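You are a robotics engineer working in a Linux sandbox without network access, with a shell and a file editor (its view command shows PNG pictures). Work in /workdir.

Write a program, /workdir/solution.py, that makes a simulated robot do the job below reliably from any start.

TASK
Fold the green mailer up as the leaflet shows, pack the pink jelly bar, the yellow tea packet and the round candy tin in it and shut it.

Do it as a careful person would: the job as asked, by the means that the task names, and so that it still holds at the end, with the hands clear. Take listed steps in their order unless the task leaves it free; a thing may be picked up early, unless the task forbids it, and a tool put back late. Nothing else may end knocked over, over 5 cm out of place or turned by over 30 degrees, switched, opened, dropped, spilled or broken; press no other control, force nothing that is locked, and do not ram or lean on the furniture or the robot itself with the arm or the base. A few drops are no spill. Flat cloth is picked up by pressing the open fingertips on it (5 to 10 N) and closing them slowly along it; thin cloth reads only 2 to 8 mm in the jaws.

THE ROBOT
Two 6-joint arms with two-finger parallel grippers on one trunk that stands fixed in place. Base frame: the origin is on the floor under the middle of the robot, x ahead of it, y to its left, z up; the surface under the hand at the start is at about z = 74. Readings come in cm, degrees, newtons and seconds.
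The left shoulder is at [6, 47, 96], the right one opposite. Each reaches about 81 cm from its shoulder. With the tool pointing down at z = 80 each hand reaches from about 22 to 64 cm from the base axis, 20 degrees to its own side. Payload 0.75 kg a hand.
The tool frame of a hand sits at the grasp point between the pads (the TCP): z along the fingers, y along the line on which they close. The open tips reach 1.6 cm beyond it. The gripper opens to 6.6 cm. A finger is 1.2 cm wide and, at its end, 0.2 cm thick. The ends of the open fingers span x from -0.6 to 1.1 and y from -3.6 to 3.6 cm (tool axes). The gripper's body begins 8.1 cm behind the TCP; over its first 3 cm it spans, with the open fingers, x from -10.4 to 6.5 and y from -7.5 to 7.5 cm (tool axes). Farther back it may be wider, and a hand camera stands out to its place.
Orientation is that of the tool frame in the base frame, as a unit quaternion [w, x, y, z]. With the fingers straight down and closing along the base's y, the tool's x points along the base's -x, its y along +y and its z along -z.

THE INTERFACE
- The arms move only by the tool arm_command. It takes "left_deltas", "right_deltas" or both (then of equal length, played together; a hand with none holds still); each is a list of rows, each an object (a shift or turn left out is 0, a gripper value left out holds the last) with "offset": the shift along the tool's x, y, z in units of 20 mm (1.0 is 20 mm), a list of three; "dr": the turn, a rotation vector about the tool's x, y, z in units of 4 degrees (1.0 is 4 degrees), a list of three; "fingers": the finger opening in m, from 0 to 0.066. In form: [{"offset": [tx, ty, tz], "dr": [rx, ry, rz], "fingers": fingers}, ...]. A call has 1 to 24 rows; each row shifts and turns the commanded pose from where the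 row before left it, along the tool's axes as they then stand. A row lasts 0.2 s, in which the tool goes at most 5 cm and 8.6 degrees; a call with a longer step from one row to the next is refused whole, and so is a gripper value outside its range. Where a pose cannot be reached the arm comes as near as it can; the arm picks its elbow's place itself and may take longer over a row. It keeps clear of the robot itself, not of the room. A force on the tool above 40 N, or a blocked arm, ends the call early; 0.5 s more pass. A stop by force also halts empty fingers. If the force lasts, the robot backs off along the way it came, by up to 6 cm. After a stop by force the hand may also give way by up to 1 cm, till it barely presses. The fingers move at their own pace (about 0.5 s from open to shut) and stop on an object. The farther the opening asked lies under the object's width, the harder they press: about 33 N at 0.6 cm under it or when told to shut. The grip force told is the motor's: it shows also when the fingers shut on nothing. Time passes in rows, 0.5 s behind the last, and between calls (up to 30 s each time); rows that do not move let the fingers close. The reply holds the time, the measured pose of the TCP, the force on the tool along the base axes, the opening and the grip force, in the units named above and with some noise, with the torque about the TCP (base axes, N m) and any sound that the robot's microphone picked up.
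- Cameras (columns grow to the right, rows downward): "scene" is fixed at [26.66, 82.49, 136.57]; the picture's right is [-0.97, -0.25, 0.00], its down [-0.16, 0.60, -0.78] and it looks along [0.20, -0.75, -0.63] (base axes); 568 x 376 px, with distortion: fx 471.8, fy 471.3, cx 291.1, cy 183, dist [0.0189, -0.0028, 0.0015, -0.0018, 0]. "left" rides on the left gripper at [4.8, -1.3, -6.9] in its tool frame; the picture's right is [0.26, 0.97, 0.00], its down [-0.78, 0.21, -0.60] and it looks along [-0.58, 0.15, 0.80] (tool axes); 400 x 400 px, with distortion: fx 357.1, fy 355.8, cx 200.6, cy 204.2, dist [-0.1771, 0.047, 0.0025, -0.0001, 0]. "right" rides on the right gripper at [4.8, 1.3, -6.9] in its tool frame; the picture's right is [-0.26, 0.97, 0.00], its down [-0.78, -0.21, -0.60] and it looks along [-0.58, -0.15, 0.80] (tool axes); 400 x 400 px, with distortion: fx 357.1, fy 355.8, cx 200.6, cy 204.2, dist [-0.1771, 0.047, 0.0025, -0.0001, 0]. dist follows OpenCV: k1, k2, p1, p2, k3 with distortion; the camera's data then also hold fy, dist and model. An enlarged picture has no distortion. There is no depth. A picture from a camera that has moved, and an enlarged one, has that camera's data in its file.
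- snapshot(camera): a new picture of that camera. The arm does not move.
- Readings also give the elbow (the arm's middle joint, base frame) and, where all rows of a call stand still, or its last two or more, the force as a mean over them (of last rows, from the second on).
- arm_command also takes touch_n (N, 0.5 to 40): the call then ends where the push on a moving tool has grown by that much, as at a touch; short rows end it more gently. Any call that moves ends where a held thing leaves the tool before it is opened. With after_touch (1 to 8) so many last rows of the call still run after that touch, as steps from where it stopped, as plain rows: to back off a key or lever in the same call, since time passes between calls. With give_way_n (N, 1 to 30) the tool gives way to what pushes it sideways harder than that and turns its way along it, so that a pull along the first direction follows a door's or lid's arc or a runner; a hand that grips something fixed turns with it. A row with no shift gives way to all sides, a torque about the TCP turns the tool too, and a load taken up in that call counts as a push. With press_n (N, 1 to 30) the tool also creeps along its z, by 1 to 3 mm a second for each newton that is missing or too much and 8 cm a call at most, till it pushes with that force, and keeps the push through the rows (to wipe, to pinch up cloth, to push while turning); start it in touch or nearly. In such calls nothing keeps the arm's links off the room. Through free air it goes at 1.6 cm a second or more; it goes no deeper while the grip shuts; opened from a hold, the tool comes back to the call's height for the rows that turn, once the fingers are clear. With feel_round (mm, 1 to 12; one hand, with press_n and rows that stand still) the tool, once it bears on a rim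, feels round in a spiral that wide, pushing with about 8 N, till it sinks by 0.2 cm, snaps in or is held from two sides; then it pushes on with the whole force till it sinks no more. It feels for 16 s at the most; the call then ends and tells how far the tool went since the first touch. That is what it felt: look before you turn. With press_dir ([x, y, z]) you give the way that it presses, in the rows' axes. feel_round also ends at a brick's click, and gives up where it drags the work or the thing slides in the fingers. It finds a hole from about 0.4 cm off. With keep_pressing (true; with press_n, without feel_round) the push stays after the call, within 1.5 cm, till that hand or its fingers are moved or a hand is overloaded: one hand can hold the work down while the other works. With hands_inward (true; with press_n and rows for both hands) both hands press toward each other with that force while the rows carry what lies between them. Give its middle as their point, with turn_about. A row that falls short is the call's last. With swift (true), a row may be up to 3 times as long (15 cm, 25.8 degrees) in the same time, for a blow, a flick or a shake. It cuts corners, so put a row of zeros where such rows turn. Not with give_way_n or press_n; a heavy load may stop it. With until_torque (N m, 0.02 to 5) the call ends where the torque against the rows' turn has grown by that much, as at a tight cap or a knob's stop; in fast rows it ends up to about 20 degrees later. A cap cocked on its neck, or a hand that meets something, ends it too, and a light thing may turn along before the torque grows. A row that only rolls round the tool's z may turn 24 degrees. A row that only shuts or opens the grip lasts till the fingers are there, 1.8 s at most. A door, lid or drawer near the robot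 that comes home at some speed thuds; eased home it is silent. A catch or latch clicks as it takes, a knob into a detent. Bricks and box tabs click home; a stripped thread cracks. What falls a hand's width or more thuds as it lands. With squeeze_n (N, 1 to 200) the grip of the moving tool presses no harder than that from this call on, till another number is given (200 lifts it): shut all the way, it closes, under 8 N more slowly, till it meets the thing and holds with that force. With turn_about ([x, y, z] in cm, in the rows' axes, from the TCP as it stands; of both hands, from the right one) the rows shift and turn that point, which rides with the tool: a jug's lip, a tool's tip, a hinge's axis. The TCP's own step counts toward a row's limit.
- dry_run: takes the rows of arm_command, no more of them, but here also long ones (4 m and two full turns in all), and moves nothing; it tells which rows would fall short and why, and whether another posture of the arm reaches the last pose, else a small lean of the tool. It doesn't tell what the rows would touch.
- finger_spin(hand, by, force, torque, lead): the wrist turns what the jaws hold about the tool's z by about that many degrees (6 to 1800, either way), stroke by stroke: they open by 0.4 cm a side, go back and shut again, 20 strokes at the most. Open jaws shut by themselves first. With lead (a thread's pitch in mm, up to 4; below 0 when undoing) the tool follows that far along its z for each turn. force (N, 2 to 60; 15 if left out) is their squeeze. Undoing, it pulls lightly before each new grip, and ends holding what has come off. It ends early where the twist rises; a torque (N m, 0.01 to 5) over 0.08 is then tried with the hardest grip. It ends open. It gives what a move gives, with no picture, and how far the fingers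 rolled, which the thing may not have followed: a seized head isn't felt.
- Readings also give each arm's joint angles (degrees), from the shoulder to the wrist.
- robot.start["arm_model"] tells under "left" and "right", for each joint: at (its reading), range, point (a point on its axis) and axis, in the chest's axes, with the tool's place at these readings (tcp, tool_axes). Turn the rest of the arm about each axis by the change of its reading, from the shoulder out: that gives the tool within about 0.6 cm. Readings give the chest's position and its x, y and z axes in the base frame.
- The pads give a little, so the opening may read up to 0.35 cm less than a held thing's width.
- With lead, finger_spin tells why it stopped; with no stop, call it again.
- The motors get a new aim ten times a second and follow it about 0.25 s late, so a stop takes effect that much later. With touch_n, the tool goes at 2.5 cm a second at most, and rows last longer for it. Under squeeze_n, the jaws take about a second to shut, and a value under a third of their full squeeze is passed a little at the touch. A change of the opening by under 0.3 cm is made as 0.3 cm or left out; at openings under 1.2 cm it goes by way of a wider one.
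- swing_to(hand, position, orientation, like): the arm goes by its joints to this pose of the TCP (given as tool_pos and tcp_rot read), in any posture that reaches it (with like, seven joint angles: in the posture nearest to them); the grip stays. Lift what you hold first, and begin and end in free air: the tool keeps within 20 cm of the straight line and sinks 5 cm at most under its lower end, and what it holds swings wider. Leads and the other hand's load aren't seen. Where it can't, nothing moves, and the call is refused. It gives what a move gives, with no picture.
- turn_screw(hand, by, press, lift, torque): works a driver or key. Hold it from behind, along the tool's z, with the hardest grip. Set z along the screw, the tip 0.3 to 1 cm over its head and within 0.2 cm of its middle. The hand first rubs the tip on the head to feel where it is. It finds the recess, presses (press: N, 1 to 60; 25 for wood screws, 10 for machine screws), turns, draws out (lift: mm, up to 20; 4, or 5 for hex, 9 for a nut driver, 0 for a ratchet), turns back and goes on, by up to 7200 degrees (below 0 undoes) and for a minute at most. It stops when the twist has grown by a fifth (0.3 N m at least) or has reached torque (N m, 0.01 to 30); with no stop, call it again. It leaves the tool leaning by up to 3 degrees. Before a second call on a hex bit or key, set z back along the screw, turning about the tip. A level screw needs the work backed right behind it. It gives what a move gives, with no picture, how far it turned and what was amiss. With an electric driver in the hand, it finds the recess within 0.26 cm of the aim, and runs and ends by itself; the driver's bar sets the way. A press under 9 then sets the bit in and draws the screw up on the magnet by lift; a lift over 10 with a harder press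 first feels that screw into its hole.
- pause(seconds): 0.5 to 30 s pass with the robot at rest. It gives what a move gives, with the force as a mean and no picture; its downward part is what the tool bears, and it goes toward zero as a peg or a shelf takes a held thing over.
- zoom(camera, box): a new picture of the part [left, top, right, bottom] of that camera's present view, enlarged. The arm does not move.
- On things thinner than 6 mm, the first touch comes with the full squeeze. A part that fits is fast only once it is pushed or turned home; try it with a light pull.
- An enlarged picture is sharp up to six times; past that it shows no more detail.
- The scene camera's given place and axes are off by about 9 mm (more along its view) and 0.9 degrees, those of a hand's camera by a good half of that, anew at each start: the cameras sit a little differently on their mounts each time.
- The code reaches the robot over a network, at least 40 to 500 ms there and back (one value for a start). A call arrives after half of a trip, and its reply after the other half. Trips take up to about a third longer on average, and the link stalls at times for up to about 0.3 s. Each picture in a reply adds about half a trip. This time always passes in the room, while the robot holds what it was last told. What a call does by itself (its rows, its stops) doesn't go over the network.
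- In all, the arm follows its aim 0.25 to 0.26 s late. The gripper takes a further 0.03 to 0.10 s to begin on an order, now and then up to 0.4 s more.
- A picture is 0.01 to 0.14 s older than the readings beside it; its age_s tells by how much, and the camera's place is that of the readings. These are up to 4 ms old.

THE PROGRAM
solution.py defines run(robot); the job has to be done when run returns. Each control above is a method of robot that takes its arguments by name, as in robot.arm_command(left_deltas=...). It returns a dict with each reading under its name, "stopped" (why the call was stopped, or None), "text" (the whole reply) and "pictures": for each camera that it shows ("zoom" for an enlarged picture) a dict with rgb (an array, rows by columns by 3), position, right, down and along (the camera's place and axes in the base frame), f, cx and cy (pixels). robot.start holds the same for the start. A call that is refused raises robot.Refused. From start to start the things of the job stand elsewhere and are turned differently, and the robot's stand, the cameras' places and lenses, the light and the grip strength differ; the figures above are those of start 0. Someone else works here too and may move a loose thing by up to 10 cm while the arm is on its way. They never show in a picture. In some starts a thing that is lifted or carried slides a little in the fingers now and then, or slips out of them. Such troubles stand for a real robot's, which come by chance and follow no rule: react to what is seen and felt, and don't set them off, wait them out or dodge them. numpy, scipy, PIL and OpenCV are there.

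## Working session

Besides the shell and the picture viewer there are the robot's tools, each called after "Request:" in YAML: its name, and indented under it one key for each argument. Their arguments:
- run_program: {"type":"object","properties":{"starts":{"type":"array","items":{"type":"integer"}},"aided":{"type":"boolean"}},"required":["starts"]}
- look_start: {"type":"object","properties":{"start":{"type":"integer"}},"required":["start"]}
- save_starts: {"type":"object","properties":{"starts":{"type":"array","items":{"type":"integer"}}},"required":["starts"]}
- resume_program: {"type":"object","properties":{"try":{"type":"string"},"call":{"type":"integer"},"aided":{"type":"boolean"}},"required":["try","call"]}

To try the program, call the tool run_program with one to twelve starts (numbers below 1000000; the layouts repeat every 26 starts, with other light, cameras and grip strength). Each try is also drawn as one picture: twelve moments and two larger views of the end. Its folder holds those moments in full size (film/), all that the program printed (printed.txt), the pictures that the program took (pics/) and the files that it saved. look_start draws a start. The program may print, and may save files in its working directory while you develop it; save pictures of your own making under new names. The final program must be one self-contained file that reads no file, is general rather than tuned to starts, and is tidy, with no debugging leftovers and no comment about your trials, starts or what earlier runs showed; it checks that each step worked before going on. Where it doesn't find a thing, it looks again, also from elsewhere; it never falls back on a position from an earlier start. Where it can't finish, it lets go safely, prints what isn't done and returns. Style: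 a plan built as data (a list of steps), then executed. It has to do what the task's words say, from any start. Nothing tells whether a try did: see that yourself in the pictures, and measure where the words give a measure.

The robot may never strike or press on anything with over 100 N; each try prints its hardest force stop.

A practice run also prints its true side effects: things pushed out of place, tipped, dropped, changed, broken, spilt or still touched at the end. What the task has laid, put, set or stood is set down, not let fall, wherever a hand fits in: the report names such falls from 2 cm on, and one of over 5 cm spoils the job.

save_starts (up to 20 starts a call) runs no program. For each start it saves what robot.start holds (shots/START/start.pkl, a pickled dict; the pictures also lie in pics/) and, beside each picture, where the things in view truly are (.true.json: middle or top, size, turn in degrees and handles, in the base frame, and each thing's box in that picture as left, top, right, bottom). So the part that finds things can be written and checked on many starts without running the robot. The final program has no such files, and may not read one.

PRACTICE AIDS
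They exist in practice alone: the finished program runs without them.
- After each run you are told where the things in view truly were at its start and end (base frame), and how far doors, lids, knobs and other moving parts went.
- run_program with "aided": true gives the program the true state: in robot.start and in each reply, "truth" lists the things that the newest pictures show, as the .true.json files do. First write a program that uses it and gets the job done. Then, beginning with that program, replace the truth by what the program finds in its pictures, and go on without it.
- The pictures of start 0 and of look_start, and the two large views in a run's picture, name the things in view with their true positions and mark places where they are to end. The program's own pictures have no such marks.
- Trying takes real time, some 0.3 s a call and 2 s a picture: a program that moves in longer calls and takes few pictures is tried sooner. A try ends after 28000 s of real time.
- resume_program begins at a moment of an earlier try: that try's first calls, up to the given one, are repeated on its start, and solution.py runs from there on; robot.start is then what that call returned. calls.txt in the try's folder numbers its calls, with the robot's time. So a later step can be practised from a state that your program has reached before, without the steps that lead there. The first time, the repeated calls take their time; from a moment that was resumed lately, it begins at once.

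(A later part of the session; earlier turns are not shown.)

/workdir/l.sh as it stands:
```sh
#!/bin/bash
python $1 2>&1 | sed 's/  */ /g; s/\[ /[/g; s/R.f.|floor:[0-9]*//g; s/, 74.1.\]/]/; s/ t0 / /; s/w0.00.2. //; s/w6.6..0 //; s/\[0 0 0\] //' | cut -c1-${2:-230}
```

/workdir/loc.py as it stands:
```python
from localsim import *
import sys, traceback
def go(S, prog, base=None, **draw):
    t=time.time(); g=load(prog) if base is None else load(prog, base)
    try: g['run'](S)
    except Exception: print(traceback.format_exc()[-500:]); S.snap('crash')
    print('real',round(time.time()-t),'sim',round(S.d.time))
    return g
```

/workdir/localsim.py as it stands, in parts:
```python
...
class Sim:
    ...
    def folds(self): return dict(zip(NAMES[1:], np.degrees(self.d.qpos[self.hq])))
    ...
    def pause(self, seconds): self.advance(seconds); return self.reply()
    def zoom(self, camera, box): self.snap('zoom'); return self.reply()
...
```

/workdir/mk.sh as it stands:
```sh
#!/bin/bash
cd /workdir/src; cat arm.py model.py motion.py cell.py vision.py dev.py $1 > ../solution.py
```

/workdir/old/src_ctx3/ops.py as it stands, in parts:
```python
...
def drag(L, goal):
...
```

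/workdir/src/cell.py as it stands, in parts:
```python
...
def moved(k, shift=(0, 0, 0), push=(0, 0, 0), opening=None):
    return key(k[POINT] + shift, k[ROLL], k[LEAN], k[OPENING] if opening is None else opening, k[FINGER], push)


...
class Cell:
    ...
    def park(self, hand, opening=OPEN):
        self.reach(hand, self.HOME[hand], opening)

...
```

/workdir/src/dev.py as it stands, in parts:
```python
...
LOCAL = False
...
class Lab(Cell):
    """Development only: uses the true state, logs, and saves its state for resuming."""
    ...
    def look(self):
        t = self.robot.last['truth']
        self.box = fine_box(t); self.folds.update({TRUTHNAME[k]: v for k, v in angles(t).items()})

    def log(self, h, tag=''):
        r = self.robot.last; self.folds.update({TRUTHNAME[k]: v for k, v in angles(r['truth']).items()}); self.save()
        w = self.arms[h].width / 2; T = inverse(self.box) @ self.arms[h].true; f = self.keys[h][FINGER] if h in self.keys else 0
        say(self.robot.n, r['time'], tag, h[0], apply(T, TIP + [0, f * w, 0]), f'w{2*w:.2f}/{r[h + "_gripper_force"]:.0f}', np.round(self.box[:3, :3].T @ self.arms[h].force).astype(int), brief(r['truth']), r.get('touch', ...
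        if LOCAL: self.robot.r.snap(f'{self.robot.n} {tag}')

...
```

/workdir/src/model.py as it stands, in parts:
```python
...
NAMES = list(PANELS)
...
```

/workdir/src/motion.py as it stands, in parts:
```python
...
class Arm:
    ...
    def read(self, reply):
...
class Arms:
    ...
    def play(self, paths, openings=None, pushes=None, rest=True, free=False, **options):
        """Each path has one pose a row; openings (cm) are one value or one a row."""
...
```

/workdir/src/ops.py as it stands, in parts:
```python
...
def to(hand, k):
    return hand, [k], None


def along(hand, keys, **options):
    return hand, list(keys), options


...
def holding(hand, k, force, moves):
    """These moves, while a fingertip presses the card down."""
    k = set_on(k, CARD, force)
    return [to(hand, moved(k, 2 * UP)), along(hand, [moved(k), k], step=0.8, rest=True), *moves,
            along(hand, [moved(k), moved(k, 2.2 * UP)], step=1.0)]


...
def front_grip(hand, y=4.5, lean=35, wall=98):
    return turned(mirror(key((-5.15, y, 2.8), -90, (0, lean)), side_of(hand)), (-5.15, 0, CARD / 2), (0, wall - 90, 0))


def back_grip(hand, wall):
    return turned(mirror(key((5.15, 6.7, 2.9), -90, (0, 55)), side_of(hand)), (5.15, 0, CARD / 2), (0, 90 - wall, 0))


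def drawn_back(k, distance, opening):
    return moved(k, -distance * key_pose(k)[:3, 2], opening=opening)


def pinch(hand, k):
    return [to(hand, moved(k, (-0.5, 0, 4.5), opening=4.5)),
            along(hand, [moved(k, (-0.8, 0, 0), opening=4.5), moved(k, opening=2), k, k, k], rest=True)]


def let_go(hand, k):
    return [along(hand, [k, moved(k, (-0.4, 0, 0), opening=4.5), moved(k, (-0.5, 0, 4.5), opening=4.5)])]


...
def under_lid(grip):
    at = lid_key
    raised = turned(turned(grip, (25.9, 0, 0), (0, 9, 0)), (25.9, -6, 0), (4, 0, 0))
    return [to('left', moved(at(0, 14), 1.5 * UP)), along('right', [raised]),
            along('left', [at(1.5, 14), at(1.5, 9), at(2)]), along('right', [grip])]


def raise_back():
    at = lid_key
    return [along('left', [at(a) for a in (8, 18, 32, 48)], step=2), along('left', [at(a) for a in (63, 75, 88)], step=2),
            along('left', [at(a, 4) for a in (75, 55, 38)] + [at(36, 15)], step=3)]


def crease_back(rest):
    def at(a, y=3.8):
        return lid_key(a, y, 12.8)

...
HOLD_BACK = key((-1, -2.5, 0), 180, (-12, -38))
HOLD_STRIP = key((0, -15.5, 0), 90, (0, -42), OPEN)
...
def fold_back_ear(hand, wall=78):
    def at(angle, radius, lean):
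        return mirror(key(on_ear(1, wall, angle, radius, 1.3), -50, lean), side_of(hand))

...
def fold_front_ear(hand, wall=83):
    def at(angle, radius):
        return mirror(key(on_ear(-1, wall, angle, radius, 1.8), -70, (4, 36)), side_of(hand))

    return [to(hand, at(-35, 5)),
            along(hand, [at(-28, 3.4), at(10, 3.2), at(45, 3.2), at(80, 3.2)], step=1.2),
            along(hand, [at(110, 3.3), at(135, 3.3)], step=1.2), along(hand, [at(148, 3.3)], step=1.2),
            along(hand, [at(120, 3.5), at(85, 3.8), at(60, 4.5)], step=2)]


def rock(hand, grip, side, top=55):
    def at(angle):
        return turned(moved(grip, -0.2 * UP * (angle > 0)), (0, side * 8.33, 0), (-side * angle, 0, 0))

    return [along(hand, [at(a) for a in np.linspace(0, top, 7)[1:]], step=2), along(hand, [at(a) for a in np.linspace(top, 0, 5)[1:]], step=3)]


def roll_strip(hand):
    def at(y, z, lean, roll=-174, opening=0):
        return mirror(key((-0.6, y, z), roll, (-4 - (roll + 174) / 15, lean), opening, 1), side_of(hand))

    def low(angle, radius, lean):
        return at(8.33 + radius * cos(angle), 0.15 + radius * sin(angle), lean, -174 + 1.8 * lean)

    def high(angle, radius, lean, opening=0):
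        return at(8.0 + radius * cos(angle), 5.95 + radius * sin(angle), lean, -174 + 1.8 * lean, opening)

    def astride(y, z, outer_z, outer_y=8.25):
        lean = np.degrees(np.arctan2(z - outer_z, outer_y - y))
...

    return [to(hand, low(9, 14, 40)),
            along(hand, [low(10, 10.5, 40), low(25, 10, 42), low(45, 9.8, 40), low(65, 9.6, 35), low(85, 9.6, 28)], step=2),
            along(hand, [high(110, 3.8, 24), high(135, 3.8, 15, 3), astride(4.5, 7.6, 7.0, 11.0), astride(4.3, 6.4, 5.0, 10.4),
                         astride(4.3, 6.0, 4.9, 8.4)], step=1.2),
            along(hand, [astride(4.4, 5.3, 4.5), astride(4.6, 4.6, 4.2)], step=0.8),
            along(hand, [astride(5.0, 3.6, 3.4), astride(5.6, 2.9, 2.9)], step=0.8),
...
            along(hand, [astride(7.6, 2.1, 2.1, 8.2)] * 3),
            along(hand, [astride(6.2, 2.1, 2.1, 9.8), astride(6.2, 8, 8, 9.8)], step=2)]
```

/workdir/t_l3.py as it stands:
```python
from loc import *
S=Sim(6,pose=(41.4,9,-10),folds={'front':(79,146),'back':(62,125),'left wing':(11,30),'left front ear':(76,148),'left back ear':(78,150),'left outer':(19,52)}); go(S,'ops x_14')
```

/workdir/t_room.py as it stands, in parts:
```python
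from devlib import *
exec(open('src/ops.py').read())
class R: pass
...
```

```bash
cd /workdir && python3 - <<'E'
s=open('src/ops.py').read()
s=s.replace("return [to(hand, at(-35, 5)),\n            along(hand, [at(-28, 3.4), at(10, 3.2)","return [to(hand, at(-62, 5.2)),\n            along(hand, [at(-55, 3.4), at(-25, 3.2), at(10, 3.2)")
s=s.replace("def astride(y, z, outer_z, outer_y=8.25)","def astride(y, z, outer_z, outer_y=8.45)")
s=s.replace("astride(4.3, 6.0, 4.9, 8.4)","astride(4.3, 6.0, 4.9, 8.6)")
open('src/ops.py','w').write(s)
E
cat > src/x_16.py <<'E'
def run(robot):
    c = Lab(robot, 6, ('040_start6', 48)); c.look()
    G = front_grip('right')
    c.park('left')
    c.play(pinch('right', G)); c.drag('right', (32.2, 17, 15)); c.look()
    c.play(under_lid(G) + let_go('right', G) + holding('right', HOLD_BACK, 15, raise_back())); c.look()
    if c.folds['back'] < 30: return
    c.play(pinch('right', G)); c.drag('right', (35, 18, -10)); c.play(let_go('right', G)); c.look()
    c.play(holding('right', HOLD_STRIP, 16, crease_back(c.folds['back']))); c.look()
    if c.folds['back'] < 60: return
    G = front_grip('right', 5.5, 46, 83)
    c.park('left')
    c.play(pinch('right', G)); c.drag('right', (40, 18, 5)); c.look()
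    c.play(fold_back_ear('left') + fold_front_ear('left') + let_go('right', G)); c.park('right'); c.look()
    if min(c.folds['left back ear'], c.folds['left front ear']) < 60: return
    H = front_grip('left', 0, 0, 90)
    c.play(pinch('left', H)); c.drag('left', (42, 13, 0)); c.play(rock('left', H, 1)); c.drag('left', (41, 9, -10))
    c.play(let_go('left', H)); c.park('left'); c.look(); c.zoom()
    if c.folds['left outer'] < 15: return
    B = back_grip('right', c.folds['back'] + 3)
    c.play([to('right', drawn_back(B, 8, 4.5)), along('right', [moved(B, opening=4.5), moved(B, opening=2), B, B, B], rest=True)])
    B = back_grip('right', 85)
    c.play([along('right', [B])]); c.look()
    c.play(roll_strip('left')); c.park('left')
    c.play([along('right', [moved(B, opening=4.5), drawn_back(B, 8, 4.5)])]); c.park('right')
    if not LOCAL: c.zoom(); r = c.robot.pause(seconds=1); c.log('left')
E
cat > t_l1.py <<'E'
from loc import *
S=Sim(6,pose=(38.2,20.8,24),folds={'front':(92,166),'left front ear':(-33,0),'right front ear':(-33,0)})
for n in ('left front ear','right front ear'): S.rest[NAMES.index(n)-1]=-33
go(S,'ops x_16')
E
./l.sh t_l1.py 150 | grep -v ' to \| park '; ./mk.sh "ops.py x_16.py"
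```

```text
Traceback (most recent call last):
 File "/workdir/loc.py", line 5, in go
 try: g['run'](S)
 ~~~~~~~~^^^
 File "prog", line 1118, in run
 File "prog", line 600, in play
 File "prog", line 954, in travel
 File "prog", line 581, in travel
 File "prog", line 577, in reach
 File "prog", line 538, in route
Trouble: the right hand does not reach

real 1 sim 9
```

```bash
cd /workdir && python3 - <<'E'
s=open('src/x_16.py').read()
s=s.replace("""    c.park('left')
    c.play(pinch('right', G)); c.drag('right', (32.2, 17, 15)); c.look()""","""    c.park('right'); H = front_grip('left', 3, 20, 92)
    c.play(pinch('left', H)); c.drag('left', (32.2, 17, 15)); c.play(let_go('left', H)); c.park('left'); c.look()
    c.play(pinch('right', G)); c.look()""")
open('src/x_16.py','w').write(s)
E
./l.sh t_l1.py 150 | grep -v ' to \| park '; ./mk.sh "ops.py x_16.py"
```

```text
5 15.2 play l [-5.04 3.03 2.78] w0.39/2 [-4 0 0] [38.2, 20.8] -66.0 fw=91 lfe=-33 rfe=-33 L.f1|front:4 
6 18.2 dragged l [-5.06 3.03 2.78] w0.40/2 [-4 0 0] [32.19, 17.01] -74.7 fw=91 lfe=-33 rfe=-33 L.f1|front:5 
7 20.6 play l [-5.55 2.99 7.3 ] w4.50/0 [32.21, 17.0] -74.9 fw=91 lfe=-33 rfe=-33 L.f0|front:33 L.f1|front:33 
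10 34.5 play r [-4.8 -4.47 2.8 ] w0.40/2 [-4 0 1] [32.22, 16.99] -74.8 fw=96 lfe=-33 rfe=-32 R.f0|front:4 R.f0|rfront ear 
12 40.5 play r [-3.94 -5.07 7.54] w0.40/2 [-4 0 1] [32.67, 16.71, 78.25] -73.9 t12 bw=2 f=1 fw=94 lfe=-33 l=2 rfe=-32 R.f0|front:4 R.f0|rfront ear 
13 42.9 play l [16.95 4.88 0.49] [32.84, 16.62, 78.72] -74.7 t7 bw=2 fw=99 lfe=-33 llw=3 rfe=-32 L.f0|lwing R.f0|front:4 R.f0|rfront ear 
14 44.5 play r [-4.65 -4.59 2.8 ] w0.41/2 [-4 0 1] [32.36, 16.82, 75.16] -75.4 t11 bw=2 fw=108 lfe=-33 llw=4 rfe=-32 L.f0|lwing:1 R.f0|front:4 R.f0|rf
15 47.0 play r [-5.27 -4.49 7.3 ] w4.50/0 [33.18, 16.65, 75.15] -77.9 t8 fw=91 lfe=-33 llw=2 rfe=-33 row=2 L.f0|lwing R.f0|front:32 R.f0|rfront ear R.
17 54.6 play r [-0.94 -2.56 0.46] [0 -1 16] [33.35, 16.59] -78.8 bw=16 fw=79 lfe=-33 llw=13 l=3 rfe=-33 L.f0|lwing:2  R.f0|front  R.f1|front 
18 57.0 play l [13.25 5.05 8.68] w6.62/1 [1 1 -1] [33.5, 16.52] -79.7 bw=53 fw=80 lfe=-33 llw=20 l=7 rfe=-33 L.f0|lwing:5 L.f0|lid   R.f1|front 
19 59.2 play l [5.81 4.89 11.92] w6.61/1 [1 0 0] [33.49, 16.52] -79.7 bw=93 fw=80 lfe=-33 llw=10 l=9 rfe=-33 L.f0|lwing:2 L.f0|lid:2   R.f1|front 
20 62.5 play l [14.71 14.99 7.08] [33.49, 16.52] -79.7 bw=40 fw=80 lfe=-33 llw=10 rfe=-33 L.f0|lwing:1 L.f0|lid:2   R.f1|front 
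21 64.5 play r [-0.99 -2.49 2.76] [32.89, 16.38] -81.7 bw=40 fw=91 lfe=-33 llw=10 l=-1 rfe=-33  R.f0|front  R.f1|front 
23 74.1 play r [-4.8 -4.47 2.81] w0.40/2 [-4 0 1] [32.91, 16.37] -81.6 bw=40 fw=96 lfe=-33 llw=10 rfe=-32 R.f0|front:4 R.f0|rfront ear 
24 76.9 dragged r [-4.9 -4.47 2.81] w0.40/2 [-4 0 1] [34.89, 18.01] -99.7 bw=40 fw=96 lfe=-33 llw=10 l=-1 rfe=-32 R.f0|front:4 R.f0|rfront ear 
25 79.4 play r [-5.28 -4.48 7.3 ] w4.50/0 [34.91, 18.04] -99.6 bw=40 fw=91 lfe=-33 llw=10 rfe=-33 R.f0|front:27 R.f0|rfront ear R.f1|front:25 
27 84.8 play r [0.05 -15.51 0.67] [0 -1 19] [34.95, 18.05] -99.7 bw=40 fw=91 lfe=-33 llw=10 rfe=-33 riw=1 rwt=-1 R.f0|rinner:13 R.f1|rinner:17 
29 90.0 play l [14.26 3.82 9.13] [34.99, 18.02] -99.8 bw=52 fw=91 lfe=-33 llw=12 l=1 rfe=-33 riw=1 L.f0|lwing R.f0|rinner:11 R.f1|rinner:11 
30 93.7 play l [-1.03 3.85 11.33] [1 0 0] [34.84, 18.06] -99.3 bw=115 fw=91 lfe=-33 llw=10 l=9 rfe=-33 riw=1 rwt=-1 L.f0|lwing L.f0|lid:2 R.f0|rinner:
31 95.1 play l [-4.49 3.82 8.49] [0 0 1] [34.79, 18.07] -99.1 bw=136 fw=91 lfe=-33 llw=10 l=9 rfe=-33 riw=1 rwt=-1 L.f0|lid:2 R.f0|rinner:11 R.f1|rinn
32 96.1 play l [-5.44 3.82 7.23] [0 0 1] [34.78, 18.07] -99.1 bw=144 fw=91 lfe=-33 llw=10 l=9 rfe=-33 riw=1 rwt=-1 L.f0|lid:1 L.f1|flap R.f0|rinner:11
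33 99.7 play l [10.37 15. 11.84] [34.79, 18.05] -99.1 bw=75 fw=91 lfe=-33 llw=10 rfe=-33 riw=1 rwt=-1 L.f0|lid:2 L.f1|flap R.f0|rinner:11 R.f1|rinner:
34 101.7 play r [0.07 -15.5 2.91] [34.8, 18.05] -99.1 bw=75 fw=91 lfe=-33 llw=10 rfe=-33 R.f0|rinner:11 R.f1|rinner:11 
37 113.6 play r [-5.45 -5.53 2.76] w0.34/2 [1 0 0] [34.41, 18.42] -95.6 bw=75 fw=85 lfe=-33 llw=10 rfe=-18 R.f0|rfront ear:1 R.f1|front:3 
38 116.4 dragged r [-5.32 -5.53 2.76] w0.34/2 [1 0 0] [39.73, 18.25] -81.8 bw=75 fw=85 lfe=-33 llw=10 rfe=-18 R.f0|rfront ear:2 R.f1|front:3 
40 123.1 play l [2.24 8.85 2. ] [0 1 0] [39.67, 18.26, 74.32] -81.5 t1 bw=82 fw=87 lbe=84 lfe=-33 llw=10 rfe=-18 L.f0|lback ear:2 L.f1|lback ear R.f0|
41 124.7 play l [2.91 5.62 1.86] [0 1 0] [39.73, 18.22] -81.9 bw=74 fw=85 lbe=140 lfe=-33 llw=10 rfe=-18 L.f0|lback ear:1 L.f1|lback ear:1 R.f0|rfront
42 125.7 play l [3.62 5.01 1.71] [-1 1 0] [39.75, 18.21] -81.9 bw=71 fw=85 lbe=154 lfe=-33 llw=10 rfe=-18 L.f1|lback ear:1 R.f0|rfront ear:1 R.f1|fron
43 127.5 play l [0.54 10.32 2.45] [39.75, 18.22] -81.9 bw=75 fw=85 lbe=84 lfe=-33 llw=10 rfe=-18 L.f0|lback ear L.f1|lback ear:1 R.f0|rfront ear:2 R.f
45 133.2 play l [-2.38 8.68 2.23] [-1 1 0] [40.12, 18.06] -82.6 bw=75 fw=85 lbe=84 lfe=84 llw=10 rfe=-18 L.f0|lfront ear:3 L.f1|lfront ear:1 R.f0|rfro
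46 134.8 play l [-2.92 5.84 2.14] [0 1 0] [40.02, 18.1] -82.0 bw=75 fw=85 lbe=84 lfe=140 llw=10 rfe=-18 L.f0|lfront ear:3 L.f1|lfront ear R.f0|rfront 
47 135.8 play l [-3.43 5.35 2.09] [1 1 0] [39.99, 18.11] -81.8 bw=75 fw=85 lbe=84 lfe=151 llw=10 rfe=-18 L.f0|lfront ear:1 R.f0|rfront ear:1 R.f1|fron
48 137.4 play l [-1.51 10.25 2.41] [39.96, 18.13] -81.7 bw=75 fw=85 lbe=84 lfe=82 llw=10 rfe=-18 L.f0|lfront ear:2 R.f0|rfront ear:1 R.f1|front:3 
49 139.8 play r [-5.92 -5.44 7.38] w4.50/0 [39.33, 18.54] -78.2 bw=75 fw=91 lbe=84 lfe=82 llw=10 rfe=-28 R.f0|front:31 R.f0|rfront ear:1 R.f1|front:18
52 153.5 play l [-5.15 0.04 2.8 ] w0.41/2 [4 0 0] [39.33, 18.53] -78.3 bw=75 fw=91 lbe=84 lfe=82 llw=10 rfe=-28 L.f0|front:4 
53 156.3 dragged l [-5.24 0.16 2.79] w0.41/2 [4 0 0] [41.91, 13.14] -89.8 bw=75 fw=91 lbe=84 lfe=82 llw=10 rfe=-28 L.f0|front:4 
54 159.5 play l [-5.09 5.68 8.47] w0.42/2 [4 0 0] [42.07, 16.53, 80.99] -89.4 t55 bw=76 fw=92 lbe=84 lfe=86 llw=10 low=55 rfe=-28 L.f0|front:4 
55 162.0 play l [-5.16 -0.08 2.83] w0.41/2 [4 0 0] [42.0, 12.86] -90.0 bw=75 fw=91 lbe=84 lfe=82 llw=10 low=24 rfe=-28 L.f0|front:4 
56 164.6 dragged l [-5.23 0.17 2.8 ] w0.41/2 [4 0 0] [40.95, 9.16] -99.8 bw=75 fw=91 lbe=84 lfe=82 llw=10 low=24 rfe=-28 L.f0|front:4 
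57 167.0 play l [-5.63 0.01 7.31] w4.50/0 [40.91, 9.14] -99.8 bw=75 fw=91 lbe=84 lfe=82 llw=10 low=24 rfe=-28 L.f0|front:33 L.f1|front:33 
61 184.1 play r [5.7 -6.72 2.79] w0.38/2 [4 0 -1] [40.85, 9.18] -100.1 bw=76 fw=91 lbe=84 lfe=82 llw=10 low=24 rfe=-28 R.f1|back:4 
62 185.1 play r [5.38 -6.69 2.85] w0.38/2 [4 0 -1] [40.85, 9.21] -100.1 bw=82 fw=91 lbe=84 lfe=82 llw=10 low=24 rfe=-28 R.f1|back:4 
65 194.5 play l [-0.43 9.3 9.76] [0 1 0] [40.88, 9.21] -100.0 bw=82 fw=90 lbe=88 lfe=89 liw=7 llw=10 low=83 lwt=8 rfe=-28 L.f0|linner L.f1|linner R.f1
66 198.2 play l [-0.64 4.43 6.12] w4.46/1 [-1 3 3] [40.92, 9.16] -100.1 bw=83 fw=91 lbe=90 lfe=90 liw=12 llw=10 low=90 lwt=79 rfe=-28 L.f0|linner:2 L.
67 199.4 play l [-0.46 4.7 4.8 ] w3.88/1 [0 1 2] [40.98, 9.09] -100.0 bw=83 fw=91 lbe=90 lfe=90 liw=13 llw=10 low=90 lwt=100 rfe=-28 L.f0|linner:2 L.f
68 201.0 play l [-0.43 5.57 3.21] w2.88/2 [0 1 3] [41.0, 9.05] -99.9 bw=83 fw=91 lbe=90 lfe=90 liw=33 llw=10 low=90 lwt=112 rfe=-28 L.f0|linner:3 L.f1
69 202.4 play l [-0.47 7.09 2.56] w1.32/6 [-2 1 7] [41.02, 9.03] -99.9 bw=83 fw=91 lbe=90 lfe=90 liw=66 llw=10 low=90 lwt=109 rfe=-28 L.f0|linner:7 L.
70 203.8 play l [-0.47 7.42 2.5 ] w0.97/19 [-1 1 4] [41.05, 9.03] -99.9 bw=83 fw=91 lbe=89 lfe=90 liw=73 llw=10 low=90 lwt=107 rfe=-28 L.f0|linner:20 
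71 205.7 play l [-0.6 6.17 8.01] w3.60/0 [40.99, 9.11] -100.1 bw=83 fw=91 lbe=90 lfe=90 liw=76 llw=10 low=90 lwt=102 rfe=-28 L.f0|linner:19 L.f1|loute
74 217.1 play r [5.83 -13.21 7.5 ] w4.50/0 [40.99, 9.09] -99.6 bw=84 fw=91 lbe=90 lfe=90 liw=77 llw=10 low=90 lwt=102 rfe=-28 R.f0|back:33 R.f1|back:3
real 37 sim 223
```

```bash
cd /workdir && ls && wc -l src/*.py && cat mk.sh lg.sh
```

```text
devlib.py
l.sh
lg.sh
loc.py
localsim.py
mk.sh
mont.py
old
pics
rect.py
runs
shots
solution.py
src
start0
t_b.py
t_cal.py
t_cal2.py
t_l1.py
t_l2.py
t_l3.py
t_lay.py
t_room.py
t_top.py
v
  124 src/arm.py
  269 src/cell.py
  144 src/dev.py
   52 src/ident.py
    5 src/kin0.py
  147 src/model.py
  171 src/motion.py
  142 src/ops.py
  116 src/vision.py
   43 src/x_1.py
   44 src/x_10.py
    8 src/x_11.py
   16 src/x_12.py
   13 src/x_13.py
   14 src/x_14.py
   12 src/x_15.py
   27 src/x_16.py
   42 src/x_2.py
   38 src/x_3.py
   43 src/x_4.py
   22 src/x_5.py
   16 src/x_6.py
   10 src/x_7.py
   25 src/x_8.py
   14 src/x_9.py
   44 src/x_cal.py
 1601 total
#!/bin/bash
cd /workdir/src; cat arm.py model.py motion.py cell.py vision.py dev.py $1 > ../solution.py
#!/bin/bash
cat /workdir/runs/$1*/log.txt | sed 's/  */ /g; s/\[ /[/g; s/ play / /; s/ t0 / /; s/w0.00.2. //; s/w6.[56]..0 //; s/, 74.[12]\]/]/; s/\.0 / /; s/ *$//' | cut -c1-${2:-200}
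```

```bash
cd /workdir && cat src/ops.py src/x_16.py
```

```text
# A move is (hand, keys, options). With options None the hand travels through free air to its one key.
def cos(a):
    return np.cos(np.radians(a))


def sin(a):
    return np.sin(np.radians(a))


def to(hand, k):
    return hand, [k], None


def along(hand, keys, **options):
    return hand, list(keys), options


def side_of(hand):
    return 1 if hand == "left" else -1


def holding(hand, k, force, moves):
    """These moves, while a fingertip presses the card down."""
    k = set_on(k, CARD, force)
    return [to(hand, moved(k, 2 * UP)), along(hand, [moved(k), k], step=0.8, rest=True), *moves,
            along(hand, [moved(k), moved(k, 2.2 * UP)], step=1.0)]


def on_wall(end, radius, angle, y, off=0.0):
    """A point by the front (end -1) or back (end 1) wall, off cm outside its plane."""
    return end * (5.15 + radius * cos(angle) + off * sin(angle)), y, CARD / 2 + radius * sin(angle) - off * cos(angle)


def front_grip(hand, y=4.5, lean=35, wall=98):
    return turned(mirror(key((-5.15, y, 2.8), -90, (0, lean)), side_of(hand)), (-5.15, 0, CARD / 2), (0, wall - 90, 0))


def back_grip(hand, wall):
    return turned(mirror(key((5.15, 6.7, 2.9), -90, (0, 55)), side_of(hand)), (5.15, 0, CARD / 2), (0, 90 - wall, 0))


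def drawn_back(k, distance, opening):
    return moved(k, -distance * key_pose(k)[:3, 2], opening=opening)


def pinch(hand, k):
    return [to(hand, moved(k, (-0.5, 0, 4.5), opening=4.5)),
            along(hand, [moved(k, (-0.8, 0, 0), opening=4.5), moved(k, opening=2), k, k, k], rest=True)]


def let_go(hand, k):
    return [along(hand, [k, moved(k, (-0.4, 0, 0), opening=4.5), moved(k, (-0.5, 0, 4.5), opening=4.5)])]


def lid_key(a, y=4.8, radius=11.8):
    return key(on_wall(1, radius, a, y), max(18 - a * 1.05, -92), (-15 + min(a, 60) * 0.25, 53 + min(a, 40) * 0.35), OPEN, 1)


def under_lid(grip):
    at = lid_key
    raised = turned(turned(grip, (25.9, 0, 0), (0, 9, 0)), (25.9, -6, 0), (4, 0, 0))
    return [to('left', moved(at(0, 14), 1.5 * UP)), along('right', [raised]),
            along('left', [at(1.5, 14), at(1.5, 9), at(2)]), along('right', [grip])]


def raise_back():
    at = lid_key
    return [along('left', [at(a) for a in (8, 18, 32, 48)], step=2), along('left', [at(a) for a in (63, 75, 88)], step=2),
            along('left', [at(a, 4) for a in (75, 55, 38)] + [at(36, 15)], step=3)]


def crease_back(rest):
    def at(a, y=3.8):
        return lid_key(a, y, 12.8)

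    return [to('left', at(rest - 14, 15)), along('left', [at(rest - 14), at(rest + 5)], step=2),
            along('left', [at(a) for a in (60, 75, 90, 105, 120)], step=2), along('left', [at(a) for a in (132, 140)], step=2),
            along('left', [at(147)], step=2),
            along('left', [at(a) for a in (125, 105, 85, 66)] + [at(66, 15)], step=3)]


HOLD_BACK = key((-1, -2.5, 0), 180, (-12, -38))
HOLD_STRIP = key((0, -15.5, 0), 90, (0, -42), OPEN)


def on_ear(end, wall, angle, radius, height):
    """A point in the plane of the left ear of the front (end -1) or back (end 1) wall."""
    return on_wall(end, height, wall, 8 + radius * cos(angle), -radius * sin(angle))


def fold_back_ear(hand, wall=78):
    def at(angle, radius, lean):
        return mirror(key(on_ear(1, wall, angle, radius, 1.3), -50, lean), side_of(hand))

    return [to(hand, at(-25, 5.5, (5, 42))),
            along(hand, [at(-20, 3.6, (5, 42)), at(10, 3.4, (0, 42)), at(45, 3.4, (-8, 40)), at(80, 3.4, (-15, 37))], step=1.2),
            along(hand, [at(110, 3.5, (-20, 35)), at(135, 3.6, (-22, 34))], step=1.2), along(hand, [at(150, 3.6, (-22, 34))], step=1.2),
            along(hand, [at(120, 4.2, (-20, 35)), at(85, 4.5, (-15, 37)), at(65, 5.5, (-15, 37))], step=2)]


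def fold_front_ear(hand, wall=83):
    def at(angle, radius):
        return mirror(key(on_ear(-1, wall, angle, radius, 1.8), -70, (4, 36)), side_of(hand))

    return [to(hand, at(-62, 5.2)),
            along(hand, [at(-55, 3.4), at(-25, 3.2), at(10, 3.2), at(45, 3.2), at(80, 3.2)], step=1.2),
            along(hand, [at(110, 3.3), at(135, 3.3)], step=1.2), along(hand, [at(148, 3.3)], step=1.2),
            along(hand, [at(120, 3.5), at(85, 3.8), at(60, 4.5)], step=2)]


def rock(hand, grip, side, top=55):
    def at(angle):
        return turned(moved(grip, -0.2 * UP * (angle > 0)), (0, side * 8.33, 0), (-side * angle, 0, 0))

    return [along(hand, [at(a) for a in np.linspace(0, top, 7)[1:]], step=2), along(hand, [at(a) for a in np.linspace(top, 0, 5)[1:]], step=3)]


def roll_strip(hand):
    def at(y, z, lean, roll=-174, opening=0):
        return mirror(key((-0.6, y, z), roll, (-4 - (roll + 174) / 15, lean), opening, 1), side_of(hand))

    def low(angle, radius, lean):
        return at(8.33 + radius * cos(angle), 0.15 + radius * sin(angle), lean, -174 + 1.8 * lean)

    def high(angle, radius, lean, opening=0):
        return at(8.0 + radius * cos(angle), 5.95 + radius * sin(angle), lean, -174 + 1.8 * lean, opening)

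    def astride(y, z, outer_z, outer_y=8.45):
        lean = np.degrees(np.arctan2(z - outer_z, outer_y - y))
        return at(y, z, lean, -172 + 0.6 * lean, np.hypot(z - outer_z, outer_y - y))

    return [to(hand, low(9, 14, 40)),
            along(hand, [low(10, 10.5, 40), low(25, 10, 42), low(45, 9.8, 40), low(65, 9.6, 35), low(85, 9.6, 28)], step=2),
            along(hand, [high(110, 3.8, 24), high(135, 3.8, 15, 3), astride(4.5, 7.6, 7.0, 11.0), astride(4.3, 6.4, 5.0, 10.4),
                         astride(4.3, 6.0, 4.9, 8.6)], step=1.2),
            along(hand, [astride(4.4, 5.3, 4.5), astride(4.6, 4.6, 4.2)], step=0.8),
            along(hand, [astride(5.0, 3.6, 3.4), astride(5.6, 2.9, 2.9)], step=0.8),
            along(hand, [astride(6.5, 2.3, 2.3), astride(7.1, 2.1, 2.1, 8.3)], step=0.8),
            along(hand, [astride(7.6, 2.1, 2.1, 8.2)] * 3),
            along(hand, [astride(6.2, 2.1, 2.1, 9.8), astride(6.2, 8, 8, 9.8)], step=2)]
def run(robot):
    c = Lab(robot, 6, ('040_start6', 48)); c.look()
    G = front_grip('right')
    c.park('right'); H = front_grip('left', 3, 20, 92)
    c.play(pinch('left', H)); c.drag('left', (32.2, 17, 15)); c.play(let_go('left', H)); c.park('left'); c.look()
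    c.play(pinch('right', G)); c.look()
    c.play(under_lid(G) + let_go('right', G) + holding('right', HOLD_BACK, 15, raise_back())); c.look()
    if c.folds['back'] < 30: return
    c.play(pinch('right', G)); c.drag('right', (35, 18, -10)); c.play(let_go('right', G)); c.look()
    c.play(holding('right', HOLD_STRIP, 16, crease_back(c.folds['back']))); c.look()
    if c.folds['back'] < 60: return
    G = front_grip('right', 5.5, 46, 83)
    c.park('left')
    c.play(pinch('right', G)); c.drag('right', (40, 18, 5)); c.look()
    c.play(fold_back_ear('left') + fold_front_ear('left') + let_go('right', G)); c.park('right'); c.look()
    if min(c.folds['left back ear'], c.folds['left front ear']) < 60: return
    H = front_grip('left', 0, 0, 90)
    c.play(pinch('left', H)); c.drag('left', (42, 13, 0)); c.play(rock('left', H, 1)); c.drag('left', (41, 9, -10))
    c.play(let_go('left', H)); c.park('left'); c.look(); c.zoom()
    if c.folds['left outer'] < 15: return
    B = back_grip('right', c.folds['back'] + 3)
    c.play([to('right', drawn_back(B, 8, 4.5)), along('right', [moved(B, opening=4.5), moved(B, opening=2), B, B, B], rest=True)])
    B = back_grip('right', 85)
    c.play([along('right', [B])]); c.look()
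    c.play(roll_strip('left')); c.park('left')
    c.play([along('right', [moved(B, opening=4.5), drawn_back(B, 8, 4.5)])]); c.park('right')
    if not LOCAL: c.zoom(); r = c.robot.pause(seconds=1); c.log('left')
```

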